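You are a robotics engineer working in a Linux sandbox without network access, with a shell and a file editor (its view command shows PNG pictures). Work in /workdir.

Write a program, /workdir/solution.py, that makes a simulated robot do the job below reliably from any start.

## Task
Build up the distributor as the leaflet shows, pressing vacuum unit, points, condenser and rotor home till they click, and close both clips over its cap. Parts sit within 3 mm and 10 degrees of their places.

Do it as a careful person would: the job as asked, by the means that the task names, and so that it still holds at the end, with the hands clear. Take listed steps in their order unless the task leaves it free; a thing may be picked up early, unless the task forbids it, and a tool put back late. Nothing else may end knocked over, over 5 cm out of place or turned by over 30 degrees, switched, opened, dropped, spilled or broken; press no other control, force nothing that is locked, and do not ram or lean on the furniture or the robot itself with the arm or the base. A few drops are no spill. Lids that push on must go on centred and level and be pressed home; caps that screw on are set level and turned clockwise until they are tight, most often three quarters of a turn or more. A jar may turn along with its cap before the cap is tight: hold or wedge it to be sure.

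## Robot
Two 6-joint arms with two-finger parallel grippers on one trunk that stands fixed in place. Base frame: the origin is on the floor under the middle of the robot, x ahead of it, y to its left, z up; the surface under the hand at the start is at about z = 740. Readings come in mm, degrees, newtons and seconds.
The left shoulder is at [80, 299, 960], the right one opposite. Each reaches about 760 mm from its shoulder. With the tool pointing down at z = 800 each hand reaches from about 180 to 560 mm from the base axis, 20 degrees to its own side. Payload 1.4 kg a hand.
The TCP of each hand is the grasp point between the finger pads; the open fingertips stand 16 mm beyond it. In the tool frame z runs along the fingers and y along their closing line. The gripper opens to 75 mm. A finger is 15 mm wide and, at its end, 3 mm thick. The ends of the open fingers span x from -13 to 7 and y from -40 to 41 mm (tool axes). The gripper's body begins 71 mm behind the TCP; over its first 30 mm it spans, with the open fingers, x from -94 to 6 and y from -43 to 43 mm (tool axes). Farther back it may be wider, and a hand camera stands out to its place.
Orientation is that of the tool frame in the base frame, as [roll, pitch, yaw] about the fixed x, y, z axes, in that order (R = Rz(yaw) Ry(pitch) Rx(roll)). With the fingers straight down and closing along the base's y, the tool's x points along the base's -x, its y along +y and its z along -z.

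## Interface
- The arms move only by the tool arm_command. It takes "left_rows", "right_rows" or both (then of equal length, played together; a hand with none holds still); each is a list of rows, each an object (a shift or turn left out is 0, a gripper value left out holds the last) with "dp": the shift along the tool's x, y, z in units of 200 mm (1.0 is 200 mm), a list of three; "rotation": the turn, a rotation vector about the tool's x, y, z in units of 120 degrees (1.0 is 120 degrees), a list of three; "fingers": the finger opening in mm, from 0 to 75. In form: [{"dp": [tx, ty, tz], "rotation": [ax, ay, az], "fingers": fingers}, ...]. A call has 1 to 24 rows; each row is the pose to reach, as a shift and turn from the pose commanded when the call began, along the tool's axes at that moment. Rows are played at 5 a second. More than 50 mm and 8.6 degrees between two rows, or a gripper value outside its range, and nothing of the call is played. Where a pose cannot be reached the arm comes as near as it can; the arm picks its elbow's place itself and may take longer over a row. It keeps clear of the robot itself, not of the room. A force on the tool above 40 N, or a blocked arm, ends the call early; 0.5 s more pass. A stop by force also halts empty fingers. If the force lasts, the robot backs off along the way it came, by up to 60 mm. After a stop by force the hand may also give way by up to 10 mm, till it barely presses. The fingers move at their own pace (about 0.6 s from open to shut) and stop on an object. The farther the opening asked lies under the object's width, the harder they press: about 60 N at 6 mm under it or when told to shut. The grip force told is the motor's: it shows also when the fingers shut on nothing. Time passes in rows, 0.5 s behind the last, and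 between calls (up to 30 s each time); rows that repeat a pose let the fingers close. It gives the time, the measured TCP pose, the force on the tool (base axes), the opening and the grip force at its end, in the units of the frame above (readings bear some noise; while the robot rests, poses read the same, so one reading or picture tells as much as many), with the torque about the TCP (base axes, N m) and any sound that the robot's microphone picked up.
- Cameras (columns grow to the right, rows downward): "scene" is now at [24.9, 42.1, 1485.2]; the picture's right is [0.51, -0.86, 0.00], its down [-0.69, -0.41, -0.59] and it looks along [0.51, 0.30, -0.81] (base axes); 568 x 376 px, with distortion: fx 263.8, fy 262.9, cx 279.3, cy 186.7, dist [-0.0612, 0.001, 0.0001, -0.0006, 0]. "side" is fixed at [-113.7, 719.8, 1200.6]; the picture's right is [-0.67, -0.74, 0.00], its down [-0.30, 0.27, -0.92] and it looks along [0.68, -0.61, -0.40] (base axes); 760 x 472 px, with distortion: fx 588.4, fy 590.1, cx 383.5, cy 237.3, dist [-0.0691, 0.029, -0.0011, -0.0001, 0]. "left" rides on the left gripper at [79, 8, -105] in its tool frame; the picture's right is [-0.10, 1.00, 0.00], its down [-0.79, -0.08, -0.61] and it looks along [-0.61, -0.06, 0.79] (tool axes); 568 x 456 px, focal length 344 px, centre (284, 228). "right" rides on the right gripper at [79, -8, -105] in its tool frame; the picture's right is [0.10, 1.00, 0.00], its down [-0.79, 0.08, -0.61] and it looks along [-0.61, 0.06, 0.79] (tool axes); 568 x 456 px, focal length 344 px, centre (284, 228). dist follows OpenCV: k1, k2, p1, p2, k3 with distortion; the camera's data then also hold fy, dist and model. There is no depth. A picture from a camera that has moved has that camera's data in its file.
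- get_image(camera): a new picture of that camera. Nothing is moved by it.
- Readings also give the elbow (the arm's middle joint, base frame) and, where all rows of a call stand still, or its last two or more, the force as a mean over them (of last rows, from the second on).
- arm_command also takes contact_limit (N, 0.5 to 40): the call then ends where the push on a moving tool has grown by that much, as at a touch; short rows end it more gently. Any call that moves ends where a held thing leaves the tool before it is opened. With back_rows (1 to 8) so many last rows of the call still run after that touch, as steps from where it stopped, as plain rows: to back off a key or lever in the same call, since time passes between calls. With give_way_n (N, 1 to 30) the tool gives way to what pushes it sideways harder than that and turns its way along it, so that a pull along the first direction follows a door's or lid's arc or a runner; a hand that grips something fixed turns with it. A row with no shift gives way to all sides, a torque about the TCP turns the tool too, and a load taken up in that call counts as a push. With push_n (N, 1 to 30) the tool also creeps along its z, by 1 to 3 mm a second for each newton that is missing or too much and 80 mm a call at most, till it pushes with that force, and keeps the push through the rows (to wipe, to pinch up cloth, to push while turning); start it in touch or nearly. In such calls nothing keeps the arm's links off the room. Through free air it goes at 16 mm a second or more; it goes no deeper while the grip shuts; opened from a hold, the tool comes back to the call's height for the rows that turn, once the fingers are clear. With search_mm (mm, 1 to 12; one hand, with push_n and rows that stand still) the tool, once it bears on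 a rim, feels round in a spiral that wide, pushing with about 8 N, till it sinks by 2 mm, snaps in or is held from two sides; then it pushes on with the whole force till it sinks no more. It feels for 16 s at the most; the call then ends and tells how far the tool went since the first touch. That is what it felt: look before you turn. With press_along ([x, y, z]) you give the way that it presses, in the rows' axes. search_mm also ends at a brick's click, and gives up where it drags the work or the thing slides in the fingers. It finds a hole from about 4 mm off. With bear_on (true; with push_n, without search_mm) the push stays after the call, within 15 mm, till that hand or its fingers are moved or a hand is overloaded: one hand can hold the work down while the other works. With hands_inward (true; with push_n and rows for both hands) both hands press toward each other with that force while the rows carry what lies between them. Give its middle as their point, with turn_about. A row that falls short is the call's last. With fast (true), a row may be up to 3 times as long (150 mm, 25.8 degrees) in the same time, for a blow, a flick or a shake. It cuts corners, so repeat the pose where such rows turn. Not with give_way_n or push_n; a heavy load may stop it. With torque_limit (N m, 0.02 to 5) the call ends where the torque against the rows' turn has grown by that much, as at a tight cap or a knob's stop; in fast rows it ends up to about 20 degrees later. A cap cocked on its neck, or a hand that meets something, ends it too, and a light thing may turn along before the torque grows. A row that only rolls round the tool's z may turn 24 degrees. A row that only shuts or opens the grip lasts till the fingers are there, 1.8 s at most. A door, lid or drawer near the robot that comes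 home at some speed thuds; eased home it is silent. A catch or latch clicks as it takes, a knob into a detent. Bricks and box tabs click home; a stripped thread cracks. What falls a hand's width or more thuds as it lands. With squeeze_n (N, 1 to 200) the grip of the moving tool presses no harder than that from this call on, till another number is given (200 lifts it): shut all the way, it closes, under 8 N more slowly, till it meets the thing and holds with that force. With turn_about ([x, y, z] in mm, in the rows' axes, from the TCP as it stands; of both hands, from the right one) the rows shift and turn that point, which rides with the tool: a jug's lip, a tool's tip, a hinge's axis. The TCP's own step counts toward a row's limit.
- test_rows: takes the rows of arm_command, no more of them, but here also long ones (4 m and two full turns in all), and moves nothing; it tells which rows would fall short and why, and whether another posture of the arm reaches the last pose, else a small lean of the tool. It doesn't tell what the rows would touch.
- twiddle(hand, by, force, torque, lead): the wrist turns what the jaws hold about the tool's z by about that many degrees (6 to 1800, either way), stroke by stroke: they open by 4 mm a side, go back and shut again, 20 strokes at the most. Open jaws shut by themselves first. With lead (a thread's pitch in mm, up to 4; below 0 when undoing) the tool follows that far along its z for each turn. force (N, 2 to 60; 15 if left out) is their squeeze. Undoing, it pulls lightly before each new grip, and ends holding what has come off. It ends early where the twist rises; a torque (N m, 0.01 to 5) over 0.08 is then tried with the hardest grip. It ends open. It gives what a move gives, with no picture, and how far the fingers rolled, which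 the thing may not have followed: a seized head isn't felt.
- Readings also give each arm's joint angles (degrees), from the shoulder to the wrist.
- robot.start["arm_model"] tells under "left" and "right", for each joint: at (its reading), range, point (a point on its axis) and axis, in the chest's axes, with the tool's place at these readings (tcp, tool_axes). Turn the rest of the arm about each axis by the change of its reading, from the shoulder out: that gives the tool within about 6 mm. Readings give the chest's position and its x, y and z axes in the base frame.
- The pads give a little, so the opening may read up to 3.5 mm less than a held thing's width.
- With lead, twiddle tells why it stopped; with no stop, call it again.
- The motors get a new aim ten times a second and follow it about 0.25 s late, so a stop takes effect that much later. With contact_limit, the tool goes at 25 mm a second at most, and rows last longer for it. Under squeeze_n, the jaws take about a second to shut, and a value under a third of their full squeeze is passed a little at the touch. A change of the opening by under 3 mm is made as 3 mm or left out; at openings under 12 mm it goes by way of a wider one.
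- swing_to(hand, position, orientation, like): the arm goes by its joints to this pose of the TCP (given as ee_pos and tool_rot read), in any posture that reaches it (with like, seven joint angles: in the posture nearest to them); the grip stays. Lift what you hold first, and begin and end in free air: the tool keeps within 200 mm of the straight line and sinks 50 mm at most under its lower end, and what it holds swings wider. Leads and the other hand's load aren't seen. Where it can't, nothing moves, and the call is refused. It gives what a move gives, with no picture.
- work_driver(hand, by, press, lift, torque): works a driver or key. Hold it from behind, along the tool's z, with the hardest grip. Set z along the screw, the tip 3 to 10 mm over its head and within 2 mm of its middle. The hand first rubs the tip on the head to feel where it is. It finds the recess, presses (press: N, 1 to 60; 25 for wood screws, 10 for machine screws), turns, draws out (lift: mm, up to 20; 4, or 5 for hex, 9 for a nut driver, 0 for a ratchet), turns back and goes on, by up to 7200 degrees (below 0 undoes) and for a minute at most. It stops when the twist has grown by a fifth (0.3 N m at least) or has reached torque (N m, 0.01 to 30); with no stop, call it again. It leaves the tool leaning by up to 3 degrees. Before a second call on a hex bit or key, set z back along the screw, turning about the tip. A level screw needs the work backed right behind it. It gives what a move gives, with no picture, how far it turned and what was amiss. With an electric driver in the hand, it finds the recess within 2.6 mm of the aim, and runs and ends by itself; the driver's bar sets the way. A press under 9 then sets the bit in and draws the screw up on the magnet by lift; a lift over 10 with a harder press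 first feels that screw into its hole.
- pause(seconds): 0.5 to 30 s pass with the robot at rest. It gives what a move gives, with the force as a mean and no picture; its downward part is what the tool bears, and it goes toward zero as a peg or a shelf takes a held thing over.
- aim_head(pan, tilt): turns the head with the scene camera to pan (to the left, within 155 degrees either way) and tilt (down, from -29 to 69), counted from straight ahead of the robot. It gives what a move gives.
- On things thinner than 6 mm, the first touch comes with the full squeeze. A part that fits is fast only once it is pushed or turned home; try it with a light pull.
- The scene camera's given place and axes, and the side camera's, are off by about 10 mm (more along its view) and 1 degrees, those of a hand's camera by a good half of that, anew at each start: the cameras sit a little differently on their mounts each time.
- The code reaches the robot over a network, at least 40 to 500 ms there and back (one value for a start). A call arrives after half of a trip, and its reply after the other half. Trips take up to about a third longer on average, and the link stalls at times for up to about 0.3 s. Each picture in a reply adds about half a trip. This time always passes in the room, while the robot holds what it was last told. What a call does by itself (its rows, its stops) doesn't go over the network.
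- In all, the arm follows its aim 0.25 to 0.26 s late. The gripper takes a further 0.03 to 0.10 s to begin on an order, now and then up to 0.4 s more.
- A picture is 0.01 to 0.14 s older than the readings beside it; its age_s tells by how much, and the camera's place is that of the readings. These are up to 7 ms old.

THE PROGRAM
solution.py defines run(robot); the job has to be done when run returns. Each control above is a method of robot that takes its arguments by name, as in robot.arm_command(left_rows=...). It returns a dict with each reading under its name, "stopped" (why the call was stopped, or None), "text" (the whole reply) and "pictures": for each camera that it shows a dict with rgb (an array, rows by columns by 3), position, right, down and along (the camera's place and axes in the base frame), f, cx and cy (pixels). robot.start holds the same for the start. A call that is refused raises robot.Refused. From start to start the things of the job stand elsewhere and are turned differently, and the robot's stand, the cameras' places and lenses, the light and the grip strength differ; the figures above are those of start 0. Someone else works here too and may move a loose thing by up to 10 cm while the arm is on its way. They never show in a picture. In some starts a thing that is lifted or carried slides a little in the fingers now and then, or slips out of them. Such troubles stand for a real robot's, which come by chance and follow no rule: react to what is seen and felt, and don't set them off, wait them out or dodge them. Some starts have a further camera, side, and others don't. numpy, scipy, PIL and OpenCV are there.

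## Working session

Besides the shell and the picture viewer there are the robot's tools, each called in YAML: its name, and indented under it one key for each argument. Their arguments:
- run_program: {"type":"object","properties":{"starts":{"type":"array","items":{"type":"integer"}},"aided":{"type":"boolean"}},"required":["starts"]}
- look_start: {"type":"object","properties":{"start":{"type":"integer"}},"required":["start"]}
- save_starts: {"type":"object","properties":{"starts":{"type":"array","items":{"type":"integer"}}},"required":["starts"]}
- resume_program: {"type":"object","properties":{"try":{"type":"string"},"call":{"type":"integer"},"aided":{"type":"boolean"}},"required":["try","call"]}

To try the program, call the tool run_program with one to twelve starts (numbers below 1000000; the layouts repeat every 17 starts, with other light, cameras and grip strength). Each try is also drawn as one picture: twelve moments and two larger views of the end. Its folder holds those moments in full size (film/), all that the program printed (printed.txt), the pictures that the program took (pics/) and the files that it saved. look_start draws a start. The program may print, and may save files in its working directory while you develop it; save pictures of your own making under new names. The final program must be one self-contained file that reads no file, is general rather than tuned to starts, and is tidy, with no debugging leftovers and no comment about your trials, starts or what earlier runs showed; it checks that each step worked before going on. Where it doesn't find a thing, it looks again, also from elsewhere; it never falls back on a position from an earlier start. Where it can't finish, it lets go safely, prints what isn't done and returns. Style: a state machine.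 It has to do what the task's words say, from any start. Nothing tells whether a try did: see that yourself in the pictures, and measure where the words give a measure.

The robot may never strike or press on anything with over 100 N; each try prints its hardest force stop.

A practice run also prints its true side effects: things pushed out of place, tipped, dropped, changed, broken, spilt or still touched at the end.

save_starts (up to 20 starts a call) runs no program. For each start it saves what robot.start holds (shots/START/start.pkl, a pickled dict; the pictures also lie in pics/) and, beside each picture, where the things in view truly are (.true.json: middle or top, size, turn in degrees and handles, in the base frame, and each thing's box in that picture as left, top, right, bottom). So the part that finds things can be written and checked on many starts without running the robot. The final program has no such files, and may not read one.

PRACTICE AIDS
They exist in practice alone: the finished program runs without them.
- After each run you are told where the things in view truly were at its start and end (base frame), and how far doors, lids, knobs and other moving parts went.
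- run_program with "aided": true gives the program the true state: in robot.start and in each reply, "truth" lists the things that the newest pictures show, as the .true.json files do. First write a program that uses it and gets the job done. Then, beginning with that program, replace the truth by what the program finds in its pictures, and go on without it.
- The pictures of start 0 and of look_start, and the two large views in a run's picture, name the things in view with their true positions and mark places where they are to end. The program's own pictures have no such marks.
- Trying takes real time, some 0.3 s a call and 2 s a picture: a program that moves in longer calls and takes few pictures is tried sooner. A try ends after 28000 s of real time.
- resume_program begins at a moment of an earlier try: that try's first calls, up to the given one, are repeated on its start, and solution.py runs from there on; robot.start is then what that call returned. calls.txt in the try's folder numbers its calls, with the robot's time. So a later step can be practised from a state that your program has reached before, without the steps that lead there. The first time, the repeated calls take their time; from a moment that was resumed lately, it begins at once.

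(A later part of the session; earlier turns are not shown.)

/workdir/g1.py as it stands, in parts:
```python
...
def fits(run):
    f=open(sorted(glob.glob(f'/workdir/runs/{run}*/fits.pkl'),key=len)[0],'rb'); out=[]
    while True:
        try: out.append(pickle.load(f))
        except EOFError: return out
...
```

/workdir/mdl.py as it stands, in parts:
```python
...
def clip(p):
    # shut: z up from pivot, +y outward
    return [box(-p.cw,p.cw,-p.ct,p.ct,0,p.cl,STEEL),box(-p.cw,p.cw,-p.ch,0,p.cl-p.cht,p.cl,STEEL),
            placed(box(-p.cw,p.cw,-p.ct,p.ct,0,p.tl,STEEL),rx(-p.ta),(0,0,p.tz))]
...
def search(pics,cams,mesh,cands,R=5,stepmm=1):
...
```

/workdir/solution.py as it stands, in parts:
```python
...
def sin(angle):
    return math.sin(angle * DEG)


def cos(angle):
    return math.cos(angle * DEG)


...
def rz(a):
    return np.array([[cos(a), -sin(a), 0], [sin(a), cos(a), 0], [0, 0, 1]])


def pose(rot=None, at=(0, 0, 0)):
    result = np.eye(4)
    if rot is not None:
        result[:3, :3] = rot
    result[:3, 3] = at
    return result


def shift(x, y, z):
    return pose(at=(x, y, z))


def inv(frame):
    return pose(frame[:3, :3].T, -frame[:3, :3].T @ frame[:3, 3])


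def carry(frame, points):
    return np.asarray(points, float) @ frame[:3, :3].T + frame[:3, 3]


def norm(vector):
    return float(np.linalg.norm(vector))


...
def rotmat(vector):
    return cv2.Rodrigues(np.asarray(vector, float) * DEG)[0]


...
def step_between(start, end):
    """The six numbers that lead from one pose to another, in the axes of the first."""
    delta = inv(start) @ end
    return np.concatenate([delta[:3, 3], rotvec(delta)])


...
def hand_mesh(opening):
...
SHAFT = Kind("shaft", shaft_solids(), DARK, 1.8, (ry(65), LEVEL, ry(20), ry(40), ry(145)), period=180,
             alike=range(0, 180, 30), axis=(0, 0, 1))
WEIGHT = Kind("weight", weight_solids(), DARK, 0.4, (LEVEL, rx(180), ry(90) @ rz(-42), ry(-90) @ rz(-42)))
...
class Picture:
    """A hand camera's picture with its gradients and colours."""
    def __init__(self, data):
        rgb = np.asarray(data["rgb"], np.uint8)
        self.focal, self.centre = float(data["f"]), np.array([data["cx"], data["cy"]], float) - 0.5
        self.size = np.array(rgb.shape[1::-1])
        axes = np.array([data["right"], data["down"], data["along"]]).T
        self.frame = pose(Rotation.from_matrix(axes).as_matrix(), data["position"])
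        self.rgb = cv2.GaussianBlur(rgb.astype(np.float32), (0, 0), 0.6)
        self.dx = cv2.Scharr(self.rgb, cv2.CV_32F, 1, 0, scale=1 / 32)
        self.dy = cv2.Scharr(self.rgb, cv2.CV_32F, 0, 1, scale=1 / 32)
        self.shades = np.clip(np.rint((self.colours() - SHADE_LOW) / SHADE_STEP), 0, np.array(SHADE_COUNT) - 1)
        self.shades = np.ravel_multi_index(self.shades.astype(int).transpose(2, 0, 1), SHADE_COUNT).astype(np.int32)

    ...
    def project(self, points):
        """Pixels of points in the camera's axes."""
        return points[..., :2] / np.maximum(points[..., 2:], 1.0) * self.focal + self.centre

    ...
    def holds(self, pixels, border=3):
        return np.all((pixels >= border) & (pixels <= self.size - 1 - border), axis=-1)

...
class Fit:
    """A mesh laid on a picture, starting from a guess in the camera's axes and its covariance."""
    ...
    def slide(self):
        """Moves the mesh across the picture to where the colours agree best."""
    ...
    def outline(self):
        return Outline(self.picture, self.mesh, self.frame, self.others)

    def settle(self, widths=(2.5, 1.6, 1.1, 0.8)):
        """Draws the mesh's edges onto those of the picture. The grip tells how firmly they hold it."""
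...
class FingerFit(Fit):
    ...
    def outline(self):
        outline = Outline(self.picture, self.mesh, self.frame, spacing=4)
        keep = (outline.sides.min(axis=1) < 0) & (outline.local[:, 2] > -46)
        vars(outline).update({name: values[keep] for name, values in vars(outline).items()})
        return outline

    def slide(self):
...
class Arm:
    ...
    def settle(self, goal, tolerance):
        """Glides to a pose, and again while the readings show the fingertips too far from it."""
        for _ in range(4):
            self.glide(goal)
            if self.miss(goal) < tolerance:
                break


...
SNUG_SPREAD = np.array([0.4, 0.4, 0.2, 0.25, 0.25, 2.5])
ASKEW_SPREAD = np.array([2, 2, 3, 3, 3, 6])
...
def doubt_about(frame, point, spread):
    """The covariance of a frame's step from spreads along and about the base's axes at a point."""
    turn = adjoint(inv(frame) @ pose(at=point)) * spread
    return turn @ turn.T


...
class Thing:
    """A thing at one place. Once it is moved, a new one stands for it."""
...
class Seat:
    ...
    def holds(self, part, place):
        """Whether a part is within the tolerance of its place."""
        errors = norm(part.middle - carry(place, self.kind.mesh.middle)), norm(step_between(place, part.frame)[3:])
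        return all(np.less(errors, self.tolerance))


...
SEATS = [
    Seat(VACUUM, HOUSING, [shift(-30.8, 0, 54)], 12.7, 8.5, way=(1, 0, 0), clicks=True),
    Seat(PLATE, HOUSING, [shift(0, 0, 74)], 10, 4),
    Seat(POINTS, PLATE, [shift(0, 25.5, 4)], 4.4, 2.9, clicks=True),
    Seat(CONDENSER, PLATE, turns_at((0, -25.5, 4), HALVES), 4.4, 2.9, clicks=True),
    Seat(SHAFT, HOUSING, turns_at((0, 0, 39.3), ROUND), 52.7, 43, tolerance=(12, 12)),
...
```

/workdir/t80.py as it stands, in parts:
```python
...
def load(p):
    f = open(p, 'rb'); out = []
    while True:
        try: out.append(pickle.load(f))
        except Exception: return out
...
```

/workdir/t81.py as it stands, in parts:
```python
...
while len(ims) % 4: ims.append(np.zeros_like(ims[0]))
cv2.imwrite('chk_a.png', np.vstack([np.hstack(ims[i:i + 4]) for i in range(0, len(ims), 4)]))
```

View /workdir/runs/077_start294/film.png

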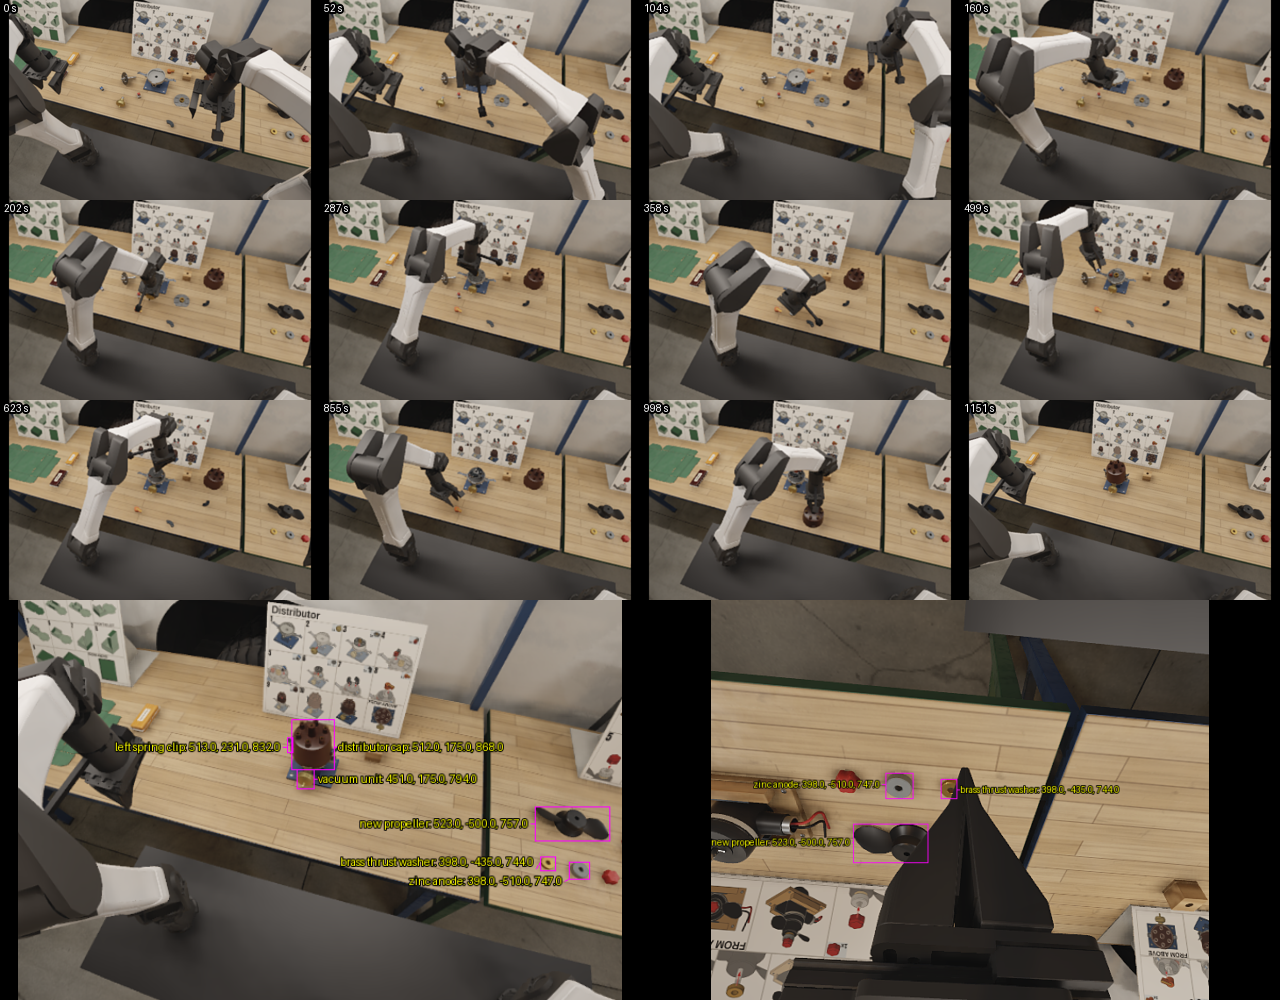

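```bash
cd /workdir; cat > t83.py <<'P'
import glob, json, sys
from solution import *
d = sys.argv[1]; P = np.array(eval(sys.argv[2]), float); ims = []
for n in sys.argv[3:]:
    f = glob.glob(f'{d}/pics/{n}_[lr]*.png')[0]; j = json.load(open(f[:-3] + 'json')); im = cv2.imread(f)
    v = P - j['position']; c = np.array([v @ j['right'], v @ j['down'], v @ j['along']]); u = c[:2] / c[2] * 344 + [284, 228]; h = 62 * 344 / c[2]; S = 370; z = S / 2 / h
    im = cv2.warpAffine(im, np.array([[-z, 0, S / 2 + z * u[0]], [0, -z, S / 2 + z * u[1]]]), (S, S), flags=cv2.INTER_CUBIC)
    im = np.clip(255 * (im / 255.) ** .75, 0, 255).astype(np.uint8)
    cv2.putText(im, f.split('/')[-1], (4, 16), 0, .5, (0, 255, 255), 2); ims.append(im)
while len(ims) % 4: ims.append(np.zeros_like(ims[0]))
cv2.imwrite('chk_a.png', np.vstack([np.hstack(ims[i:i + 4]) for i in range(0, len(ims), 4)]))
P
python3 t83.py runs/077_start294 "(513,175,850)" 322 327 333 336 359 367 374 376 378 430 436 440 442 461 516 518
```

```text
(no output)
```

View /workdir/chk_a.png

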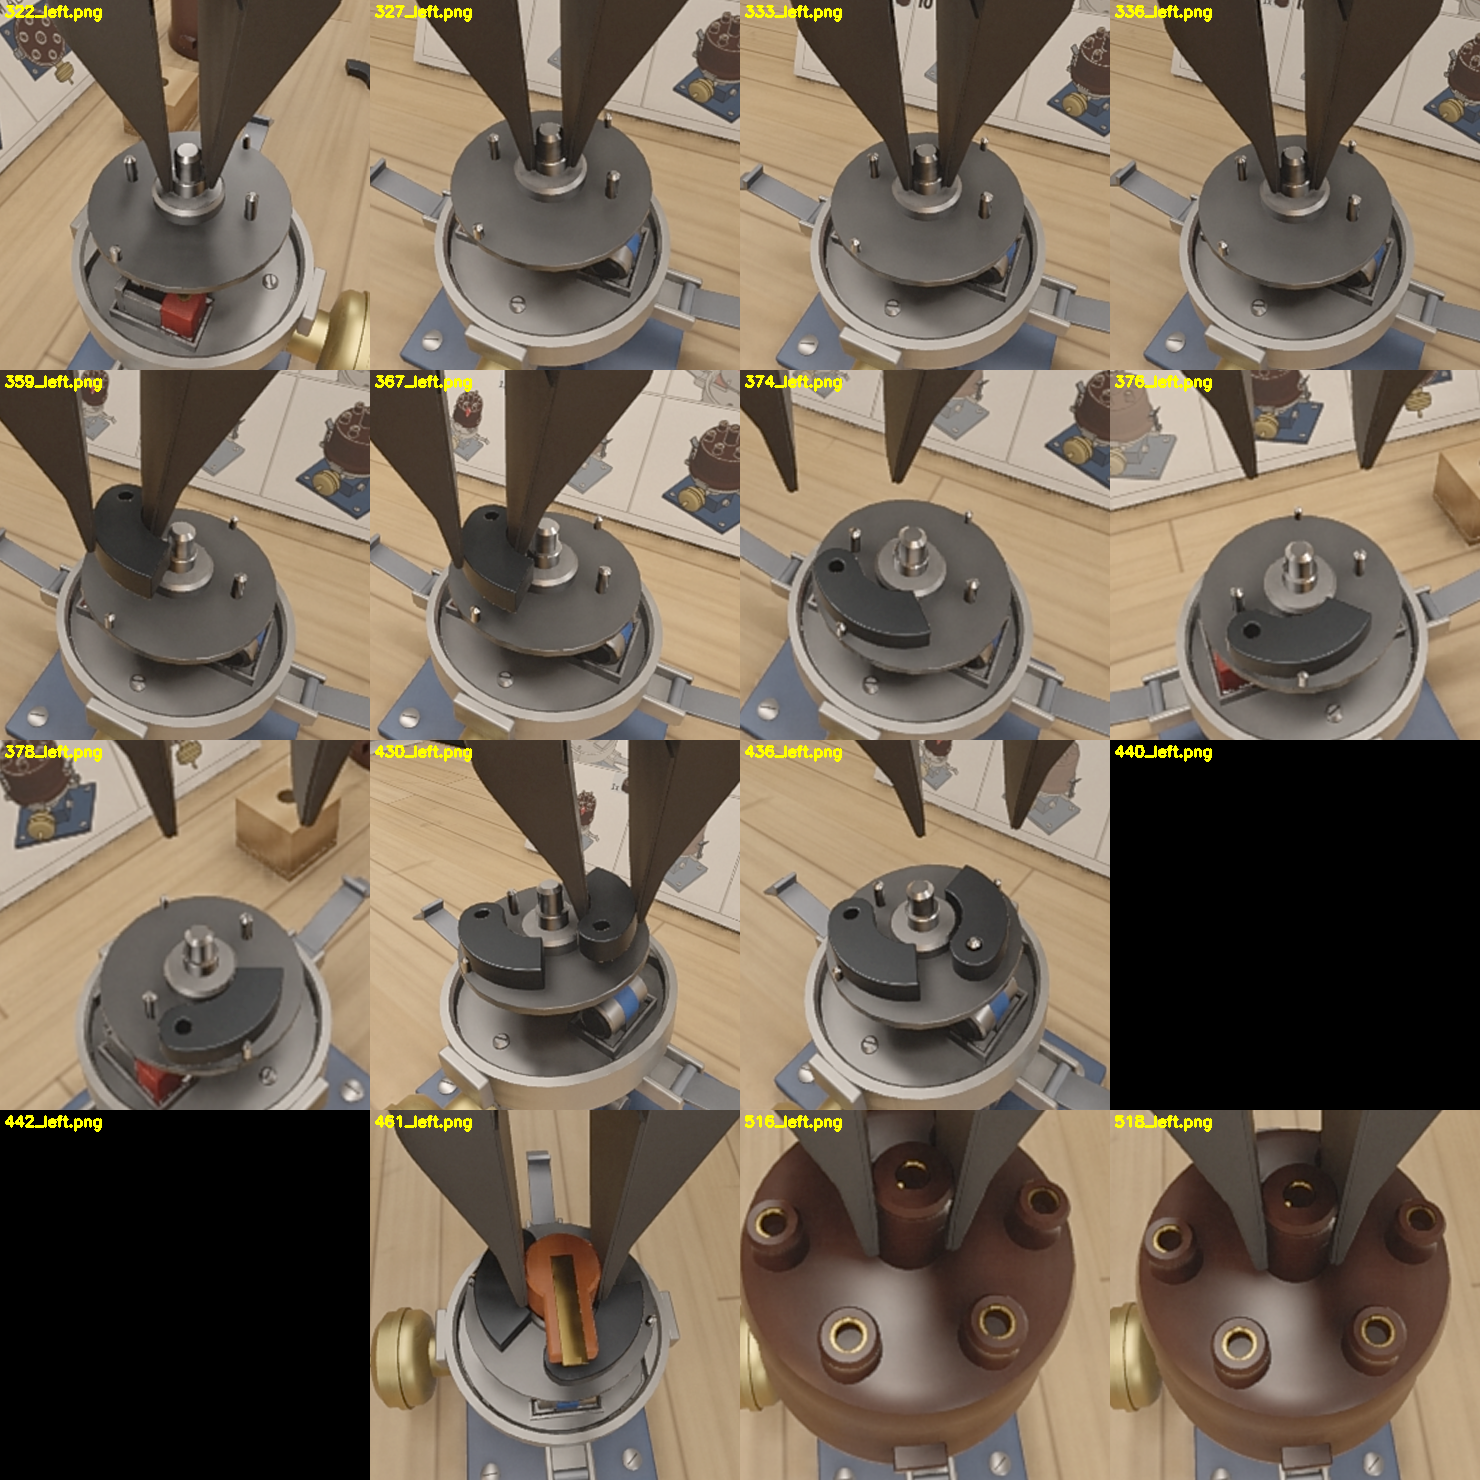

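```bash
cd /workdir; grep -n "class Seat" -A75 src/f_plan.py; grep -n "WEIGHT\|SHAFT" src/b_models.py; grep -n "def weight" -A14 src/b_models.py; grep -n "def shaft" -A14 src/b_models.py; sed -n 360,385p runs/077_start294/calls.txt | tr '\n' ';'
```

```text
217:class Seat:
218-    """Where a part belongs on its base and from which way it comes.
219-
220-    Three distances from there tell where it meets the mouth, where it is surely inside, and
221-    where it is let go. A part that is turned in stands in its bore already."""
222-
223-    def __init__(self, kind, base, frames, mouth, inside, let_go=0.0, way=-UP, clicks=False, turned_in=False,
224-                 tolerance=(2.2, 7.5)):
225-        self.kind, self.base, self.frames, self.way = kind, base, frames, np.array(way, float)
226-        self.mouth, self.inside, self.let_go = mouth, inside, let_go
227-        self.clicks, self.turned_in, self.tolerance = clicks, turned_in, tolerance
228-
229-    def holds(self, part, place):
230-        """Whether a part is within the tolerance of its place."""
231-        errors = norm(part.middle - carry(place, self.kind.mesh.middle)), norm(step_between(place, part.frame)[3:])
232-        return all(np.less(errors, self.tolerance))
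233-
234-
235-def turns_at(place, turns):
236-    return [pose(rz(turn), place) for turn in turns]
237-
238-
239-SEATS = [
240-    Seat(VACUUM, HOUSING, [shift(-30.8, 0, 54)], 12.7, 8.5, way=(1, 0, 0), clicks=True),
241-    Seat(PLATE, HOUSING, [shift(0, 0, 74)], 10, 4),
242-    Seat(POINTS, PLATE, [shift(0, 25.5, 4)], 4.4, 2.9, clicks=True),
243-    Seat(CONDENSER, PLATE, turns_at((0, -25.5, 4), HALVES), 4.4, 2.9, clicks=True),
244-    Seat(SHAFT, HOUSING, turns_at((0, 0, 39.3), ROUND), 52.7, 43, tolerance=(12, 12)),
245-    Seat(SHAFT, HOUSING, turns_at((0, 0, 33.6), HALVES), 5.7, 2.8, turned_in=True),
246-    Seat(WEIGHT, SHAFT, turns_at((0, 0, 72), (90,)), 11.3, 8, let_go=5),
247-    Seat(WEIGHT, SHAFT, turns_at((0, 0, 72), (270,)), 11.3, 8, let_go=5),
248-    Seat(ROTOR, SHAFT, turns_at((0, 0, 84.3), (270,)), 9.7, 5, clicks=True),
249-    Seat(CAP, HOUSING, turns_at((0, 0, 78), HALVES), 6, 4),
250-]
251-
252-
253-class Move:
254-    """A part's way from where it lies: the arm, the grasp, and its seat or a stop on the bench.
255-
256-    A part that is shoved is not held: the grasp is where the fingertips start behind it."""
257-
258-    def __init__(self, cost, part, arm, grasp, goal, final=False, shoved=False):
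259-        self.cost, self.part, self.arm, self.grasp, self.goal = cost, part, arm, grasp, goal
260-        self.final, self.shoved = final, shoved
261-
262-
263-def cheapest(costs, count):
264-    return dict(sorted(costs.items(), key=lambda item: item[1])[:count])
265-
266-
267-class Planner:
268-    """Finds a grasp that serves both where a part lies and at its seat, or else a stop between."""
269-
270-    def __init__(self, arms, others, part, seat, base, shunned, least_room):
271-        self.arms, self.others, self.part, self.seat, self.base = arms, others, part, seat, base
272-        self.shunned, self.least_room = shunned, least_room
273-        self.lying = [thing for thing in others if thing.kind in GRASPS and not thing.aloft]
274-        self.way = base[:3, :3] @ seat.way
275-        self.choices = list(itertools.product(arms, GRASPS[part.kind]))
276-
277-    @staticmethod
278-    def awkwardness(arm, tool, opening, rise):
279-        """The cost of a tool pose for an arm that must get there from a rise away."""
280-        joints = arm.joints_for(tool)
281-        if joint_room(joints) < 2.5 or joint_room(arm.joints_for(shift(*rise) @ tool)) < 1.5:
282-            return math.inf
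283-        gap = stand_gap(arm, joints, opening) - DRAW_BACK * max(tool[0, 2], 0) if tool[0, 3] < 430 else math.inf
284-        if gap < 14:
285-            return math.inf
286-        return ((angle_between(tool[:3, 2], -UP) / 35) ** 2 + max(0, 1 - joint_room(joints) / 15) * 2
287-                + max(0, 60 - joints[2]) / 25 + max(0, 34 - joints[2]) / 3 + max(0, 40 - gap) / 6)
288-
289-    def reachable(self, frame, choices, low=0.8):
290-        """The cost of those pairs of an arm and a grasp that get at the part over an empty bench."""
291-        costs = {}
292-        for arm, grasp in choices:
160:SHAFT = Kind("shaft", shaft_solids(), DARK, 1.8, (ry(65), LEVEL, ry(20), ry(40), ry(145)), period=180,
162:WEIGHT = Kind("weight", weight_solids(), DARK, 0.4, (LEVEL, rx(180), ry(90) @ rz(-42), ry(-90) @ rz(-42)))
79:def weight_solids():
80-    def section(inner, outer):
81-        return np.array([[*inner, 0], [*inner, 8.5], [*outer, 8.5], [*outer, 0]])
82-
83-    nose = [section((22 - 7.65 * cos(a), -7.65 * sin(a)), (22 + 7.65 * cos(a), -7.65 * sin(a)))
84-            for a in (80, 60, 40, 20)]
85-    body = [section((14.3 * cos(a), 14.3 * sin(a)), (29.6 * cos(a), 29.6 * sin(a))) for a in np.linspace(0, 95, 13)]
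86-    return [loft(nose + body, DARK), placed(lathe([(2.7, -0.05), (2.7, 8.55)], BLACK, 12), at=(22, 0, 0))]
87-
88-
89-def rotor_solids():
90-    return [lathe([(12, 0), (12, 16.7)], ORANGE, 28), box(0, 27.6, -6.7, 6.7, 9.9, 16.7, ORANGE),
91-            box(-3.3, 30.5, -3.4, 3.4, 16.7, 17.9, BRASS)]
92-
93-
70:def shaft_solids():
71-    stem = [(5.9, 6.3), (5.9, 59), (9.75, 59), (9.75, 69), (35, 69), (35, 72), (12.6, 72), (12.6, 76.9),
72-            (5.8, 76.9), (5.8, 84.3), (4.6, 84.3), (4.6, 92.5), (3.2, 94)]
73-    return [flatted(lathe([(5.9, 0), (5.9, 6.3)], STEEL), -2.05, 2.05),
74-            lathe(stem, [STEEL] * 3 + [DARK] * 3 + [STEEL] * 6, 32),
75-            *both_ways(placed(lathe([(2.2, 72), (2.2, 81.7), (0.7, 83.3)], STEEL, 10), at=(0, 22, 0)),
76-                       placed(lathe([(1.65, 72), (1.65, 77)], STEEL, 8), at=(31.3, -10.7, 0)))]
77-
78-
79-def weight_solids():
80-    def section(inner, outer):
81-        return np.array([[*inner, 0], [*inner, 8.5], [*outer, 8.5], [*outer, 0]])
82-
83-    nose = [section((22 - 7.65 * cos(a), -7.65 * sin(a)), (22 + 7.65 * cos(a), -7.65 * sin(a)))
84-            for a in (80, 60, 40, 20)]
360 794.3 s arm_command;361 796.1 s arm_command;362 796.9 s swing_to;363 802.2 s arm_command;364 804.0 s arm_command;365 804.1 s get_image;366 807.9 s arm_command;367 808.0 s get_image;368 810.2 s arm_command;369 811.6 s arm_command;370 812.8 s arm_command;371 813.7 s arm_command;372 814.9 s arm_command;373 816.5 s arm_command;374 819.0 s arm_command;375 820.8 s arm_command;376 820.9 s get_image;377 824.9 s arm_command;378 824.9 s get_image;379 827.3 s arm_command;380 827.3 s get_image;381 829.7 s arm_command;382 831.4 s arm_command;383 833.6 s arm_command;384 838.2 s arm_command;385 838.2 s get_image;
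```

```bash
cd /workdir; python3 - <<'P'
import glob,re
import numpy as np
from collections import defaultdict
R=defaultdict(list)
for f in sorted(glob.glob('runs/0[5-7]*/log.txt')):
    st=None; cur=[]
    for l in open(f):
        m=re.search(r'STATE (\w+)',l)
        if m or 'SETBACK' in l:
            if st=='check' and cur and 'SETBACK' not in l:
                k=cur[-1][0]; R[k].append((cur[-1][1:],len([c for c in cur if c[0]==k]),f.split('/')[1]))
            st=m[1] if m else None; cur=[]
        m=re.search(r'saw . (.*?) (-?\d\.\d\d) (-?\d\.\d\d) (-?\d\.\d\d)',l)
        if m and st=='check': cur.append((m[1],float(m[2]),float(m[3]),float(m[4])))
for k,v in R.items():
    A=np.array([x[0] for x in v]); print(k,len(v),'looks',np.bincount([x[1] for x in v]))
    for n,c in (('sup',A[:,0]),('col',A[:,1]),('score',A[:,0]+.5*A[:,1]),('shown',A[:,2])): print('   ',n,np.percentile(c,[0,2,10,50,90]).round(2))
P
```

```text
plate 52 looks [ 0 47  5]
    sup [0.48 0.52 0.54 0.56 0.59]
    col [0.22 0.24 0.49 0.63 0.81]
    score [0.68 0.7  0.79 0.87 0.97]
    shown [0.88 0.88 0.94 0.97 0.99]
shaft 94 looks [ 0 94]
    sup [0.44 0.46 0.49 0.53 0.58]
    col [-0.06  0.06  0.26  0.68  0.9 ]
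    score [0.45 0.57 0.64 0.86 0.98]
    shown [0.5  0.53 0.61 0.98 1.  ]
weight 94 looks [ 0 93  1]
    sup [0.49 0.52 0.55 0.61 0.65]
    col [0.59 0.6  0.74 0.84 0.96]
    score [0.86 0.91 0.95 1.02 1.1 ]
    shown [0.95 0.96 0.97 0.98 0.98]
cap 43 looks [ 0 43]
    sup [0.46 0.46 0.48 0.54 0.58]
    col [0.6  0.64 0.66 0.74 0.8 ]
    score [0.83 0.84 0.86 0.91 0.96]
    shown [0.6  0.61 0.82 0.97 1.  ]
```

```bash
cd /workdir; cat > t84.py <<'P'
import glob, json, sys
from solution import *
np.set_printoptions(precision=1, suppress=True, linewidth=200)
d = 'runs/077_start294'; S = pose(rz(0), (513, 175, 740 + 33.6)); ims = []
def pic(n):
    f = glob.glob(f'{d}/pics/{n}_[lr]*.png')[0]; j = json.load(open(f[:-3] + 'json')); j['rgb'] = cv2.imread(f)[:, :, ::-1]; return Picture(j), j['rgb']
def draw(p, raw, fits, txt):
    u = p.project(carry(fits[0].frame, np.array([0, 0, 75.]))); Z = 370; h = 45 * 344 / fits[0].frame[2, 3] * 1.3; z = Z / 2 / h; M = np.array([[-z, 0, Z / 2 + z * u[0]], [0, -z, Z / 2 + z * u[1]]])
    im = cv2.warpAffine(np.ascontiguousarray(raw[:, :, ::-1]), M, (Z, Z), flags=cv2.INTER_CUBIC); im = np.clip(255 * (im / 255.) ** .6, 0, 255).astype(np.uint8)
    for f, c in zip(fits, [(0, 255, 0), (0, 0, 255)]):
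        for q in f.outline().pixels: cv2.circle(im, tuple(np.round((M @ [*q, 1]) * 8).astype(int)), 4, c, -1, cv2.LINE_AA, 3)
    cv2.putText(im, txt, (4, 16), 0, .5, (0, 255, 255), 2); ims.append(im)
for n in (359, 367, 374, 376, 378, 425, 430, 436):
    p, raw = pic(n); back = inv(p.frame); best = None
    for dx, dy, dz in itertools.product((-12, 0, 12), (-12, 0, 12), (-8, 4)):
        f = Fit(p, SHAFT.mesh, back @ shift(dx, dy, dz) @ S, doubt_about(S, S[:3, 3] + [0, 0, 72], [6, 6, 6, 3, 3, 5])).settle((6, 4, 2.5, 1.6, 1.1, .8))
        if best is None or f.support > best.support: best = f
    place = best.frame @ pose(rz(90 if n < 400 else 270), (0, 0, 72)); out = []
    if n in (374, 376, 378, 436):
        for sp in (SNUG_SPREAD, ASKEW_SPREAD):
            f = Fit(p, WEIGHT.mesh, place, 2 * np.diag((sp + [.3, .3, .3, .1, .1, .1]) ** 2), [(SHAFT.mesh, best.frame)]).slide().settle(); out.append(f)
            print(n, 'shaft', round(best.support, 2), 'weight', round(f.support, 2), round(f.colour, 2), step_between(place, f.frame), f.plausible)
        draw(p, raw, [best, out[0]], str(n))
    else:
        for up, pitch in itertools.product((6, 10, 14, 20), (-18, 0, 18)):
            g = place @ shift(0, 0, up) @ pose(rotmat(np.array([cos(45), sin(45), 0]) * pitch))
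            out.append(Fit(p, WEIGHT.mesh, g, np.diag(np.array([2, 2, 2, 6, 6, 5.]) ** 2), [(SHAFT.mesh, best.frame)]).settle((4, 2.5, 1.6, 1.1, .8)))
        f = max(out, key=lambda f: f.support); R = inv(place) @ f.frame
        print(n, 'shaft', round(best.support, 2), 'held', round(f.support, 2), step_between(place, f.frame), 'hole', carry(R, np.array([22., 0, 0])) - [22, 0, 0], 'tail z', carry(R, np.array([0., 22, 0]))[2].round(1))
        draw(p, raw, [best, f], str(n))
cv2.imwrite('chk_a.png', np.vstack([np.hstack(ims[i:i + 4]) for i in range(0, len(ims), 4)]))
P
python3 t84.py
```

```text
359 shaft 0.4 held 0.47 [-1.   0.7 20.3  0.7  3.8 -1.1] hole [-1.1  0.3 18.9] tail z 20.6
367 shaft 0.4 held 0.43 [-2.   2.  11.7  0.4  3.5 -1. ] hole [-2.1  1.6 10.3] tail z 11.8
374 shaft 0.48 weight 0.21 0.8 [ 1.3  0.8  0.1 -0.1 -0.  -1.8] False
374 shaft 0.48 weight 0.19 0.81 [-1.2  0.8  4.  -3.8 -1.  -1.5] False
376 shaft 0.49 weight 0.25 0.89 [-0.2  0.5 -0.1 -0.1 -0.  -3.1] False
376 shaft 0.49 weight 0.25 0.89 [-0.6  0.8  0.9 -2.8  1.2 -5.3] False
378 shaft 0.5 weight 0.24 0.93 [-0.1  0.8 -0.2 -0.1  0.  -1.4] False
378 shaft 0.5 weight 0.34 0.92 [-0.1  1.   1.  -3.8  2.8 -4.7] True
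425 shaft 0.45 held 0.51 [-0.   1.7 21.3 -0.6  0.8  0.6] hole [-0.1  1.9 21. ] tail z 21.0
430 shaft 0.37 held 0.46 [ 1.8 -1.7  6.8 -1.5  0.4  2.1] hole [ 1.7 -0.8  6.7] tail z 6.2
436 shaft 0.47 weight 0.62 0.83 [ 0.3 -0.3  0.   0.2  0.1  0.5] True
436 shaft 0.47 weight 0.62 0.83 [ 0.6 -0.4  0.   1.  -0.5  0.7] True
```

View /workdir/chk_a.png

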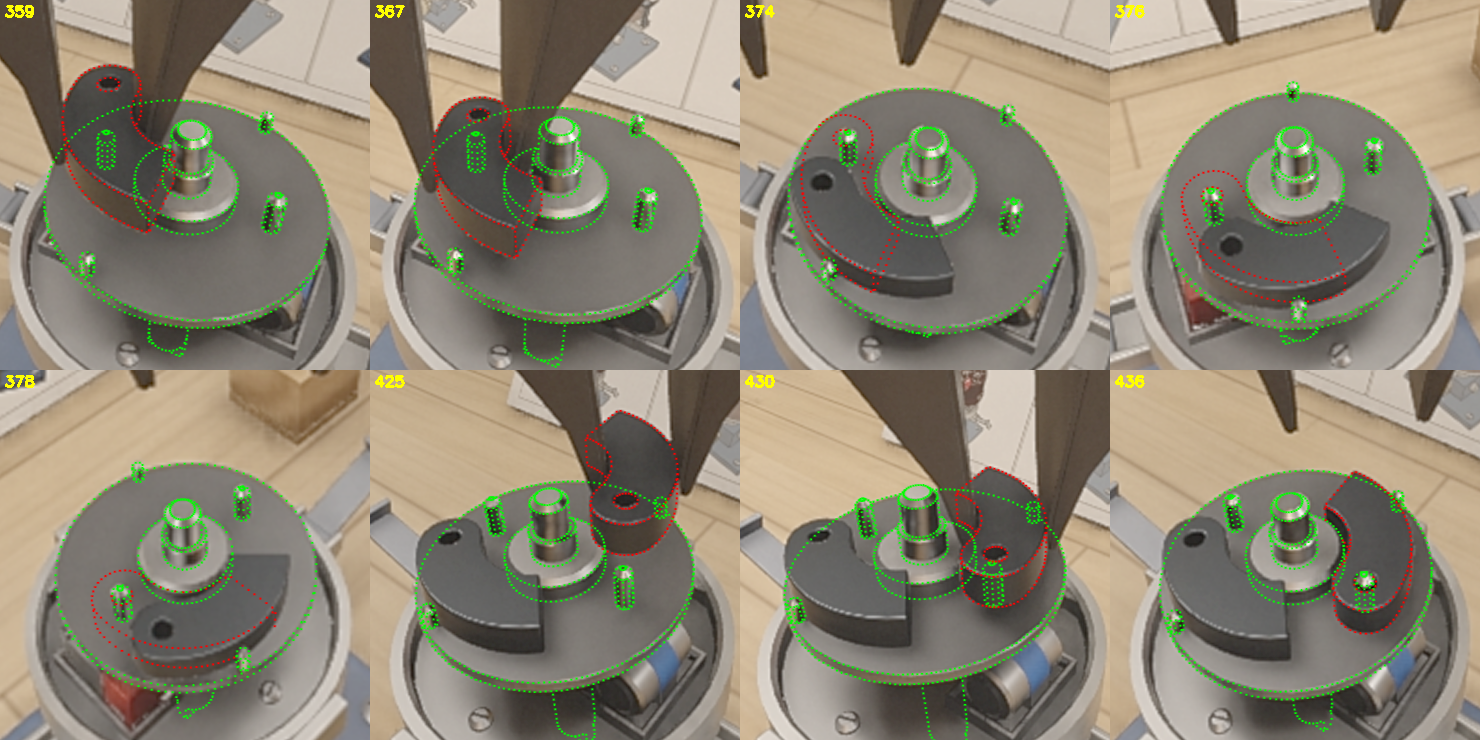

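```bash
cd /workdir; cat > t85.py <<'P'
import glob, re, numpy as np, cv2
W = {'old': lambda r, b: (r > 1.05) & (b < .88), 'a': lambda r, b: (r > .95) & (b < .88) & (r > 1.19 * b), 'b': lambda r, b: (r > .95) & (b < .92) & (r > 1.19 * b), 'c': lambda r, b: (r > .95) & (b < .9) & (r > 1.17 * b)}
E = {k: [] for k in W}; names = []
for s in (303, 17, 255, 246, 239, 134, 220, 33, 210, 208, 260, 294, 120, 42, 291, 295):
    d = sorted(glob.glob(f'runs/*_start{s}'))[-1]
    for cam in ('left', 'right'):
        fs = sorted(glob.glob(f'{d}/pics/*_{cam}.png'))[1:]; fs = fs[::max(1, len(fs) // 25)]
        if len(fs) < 5: continue
        est = {k: [] for k in W}
        for f in fs:
            px = cv2.GaussianBlur(cv2.imread(f).astype(np.float32), (0, 0), .6)[::4, ::4, ::-1].reshape(-1, 3) + 1; r, b = px[:, 0] / px[:, 1], px[:, 2] / px[:, 1]
            for k, w in W.items():
                m = np.median(np.vstack([px[w(r, b) & (r < 1.45) & (b > .5) & (px[:, 1] > 60)], [180, 150, 105]]), axis=0); est[k].append(np.log(m / m[1])[[0, 2]])
        ref = np.median(est['a'] if s in (303, 17) else est['old'], axis=0); row = {k: np.abs(np.array(v) - ref).max(axis=1) for k, v in est.items()}
        for k in W: E[k] += list(row[k])
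        if s in (303, 17, 239, 210, 294): print(s, cam, {k: (np.median(v).round(3), v.max().round(2)) for k, v in row.items()})
for k, v in E.items(): print(k, len(v), np.percentile(v, [50, 90, 97, 99]).round(3), (np.array(v) > .05).sum())
P
python3 t85.py 2>&1 | sed 's/np.float[0-9]*//g'; python3 - <<'P'
import glob,re
import numpy as np
v=[]
for f in sorted(glob.glob('/workdir/runs/0[5-7]*/log.txt')):
    st=None
    for l in open(f):
        m=re.search(r'STATE (\w+)',l)
        if m: st=m[1]
        m=re.search(r'saw . cap (-?\d\.\d\d) (-?\d\.\d\d) (-?\d\.\d\d)',l)
        if m and st=='review': v.append(float(m[1]))
print('review cap',len(v),np.percentile(v,[0,2,10,50]))
P
```

```text
303 left {'old': ((0.033), (0.09)), 'a': ((0.033), (0.09)), 'b': ((0.051), (0.1)), 'c': ((0.077), (0.11))}
303 right {'old': ((0.106), (0.28)), 'a': ((0.006), (0.03)), 'b': ((0.006), (0.03)), 'c': ((0.007), (0.03))}
17 left {'old': ((0.008), (0.02)), 'a': ((0.008), (0.02)), 'b': ((0.008), (0.02)), 'c': ((0.008), (0.02))}
17 right {'old': ((0.025), (0.12)), 'a': ((0.004), (0.12)), 'b': ((0.004), (0.12)), 'c': ((0.006), (0.12))}
239 left {'old': ((0.017), (0.04)), 'a': ((0.017), (0.04)), 'b': ((0.017), (0.04)), 'c': ((0.018), (0.04))}
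239 right {'old': ((0.006), (0.04)), 'a': ((0.006), (0.04)), 'b': ((0.006), (0.04)), 'c': ((0.006), (0.04))}
294 left {'old': ((0.007), (0.03)), 'a': ((0.006), (0.03)), 'b': ((0.011), (0.05)), 'c': ((0.009), (0.05))}
294 right {'old': ((0.01), (0.04)), 'a': ((0.01), (0.04)), 'b': ((0.008), (0.03)), 'c': ((0.008), (0.03))}
old 754 [0.008 0.028 0.079 0.149] 38
a 754 [0.008 0.022 0.041 0.076] 18
b 754 [0.009 0.026 0.057 0.09 ] 28
c 754 [0.008 0.024 0.056 0.096] 23
review cap 48 [0.39   0.4088 0.43   0.46  ]
```

```bash
cd /workdir; cat > t86.py <<'P'
import pickle, glob, time, collections, sys
from solution import *
KINDS = {k.name: k for k in list(globals().values()) if isinstance(k, Kind)}
def load(p):
    f = open(p, 'rb'); out = []
    while True:
        try: out.append(pickle.load(f))
        except Exception: return out
res = []; true = []; t0 = time.time()
for d in sorted(glob.glob('runs/076*')):
    tape = load(d + '/tape.pkl'); fits = load(d + '/fits.pkl')
    for r in fits:
        sh = [f for n, f in r['others'] if n == 'shaft']
        if r['kind'] != 'weight' or r['label'] != 'weight' or not sh or norm((inv(sh[0]) @ r['frame'])[:3, 3] - [0, 0, 72]) > 2: continue
        name, k, rep = tape[r['call']]; pic = Picture(rep['pictures'][k['camera']]); true.append(r['support'])
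        others = [(KINDS[n].mesh if n in KINDS else hand_mesh(n), f) for n, f in r['others']]
        for a in (-60, -45, -35, -26, 26, 35):
            place = r['frame'] @ pose(rz(a))
            for sp in (SNUG_SPREAD, ASKEW_SPREAD):
                f = Fit(pic, WEIGHT.mesh, place, 2 * np.diag((sp + [.3, .3, .3, .1, .1, .1]) ** 2), others).slide().settle()
                if SEATS[6].holds(Thing(WEIGHT, f.frame), place): res.append(f.support)
print(len(true), np.percentile(true, [0, 10, 50]).round(2), 'false', len(res), np.sort(res)[-10:].round(2), time.time() - t0)
P
python3 t86.py
```

```text
21 [0.49 0.53 0.61] false 187 [0.36 0.36 0.36 0.36 0.37 0.37 0.38 0.38 0.39 0.42] 13.848819494247437
```

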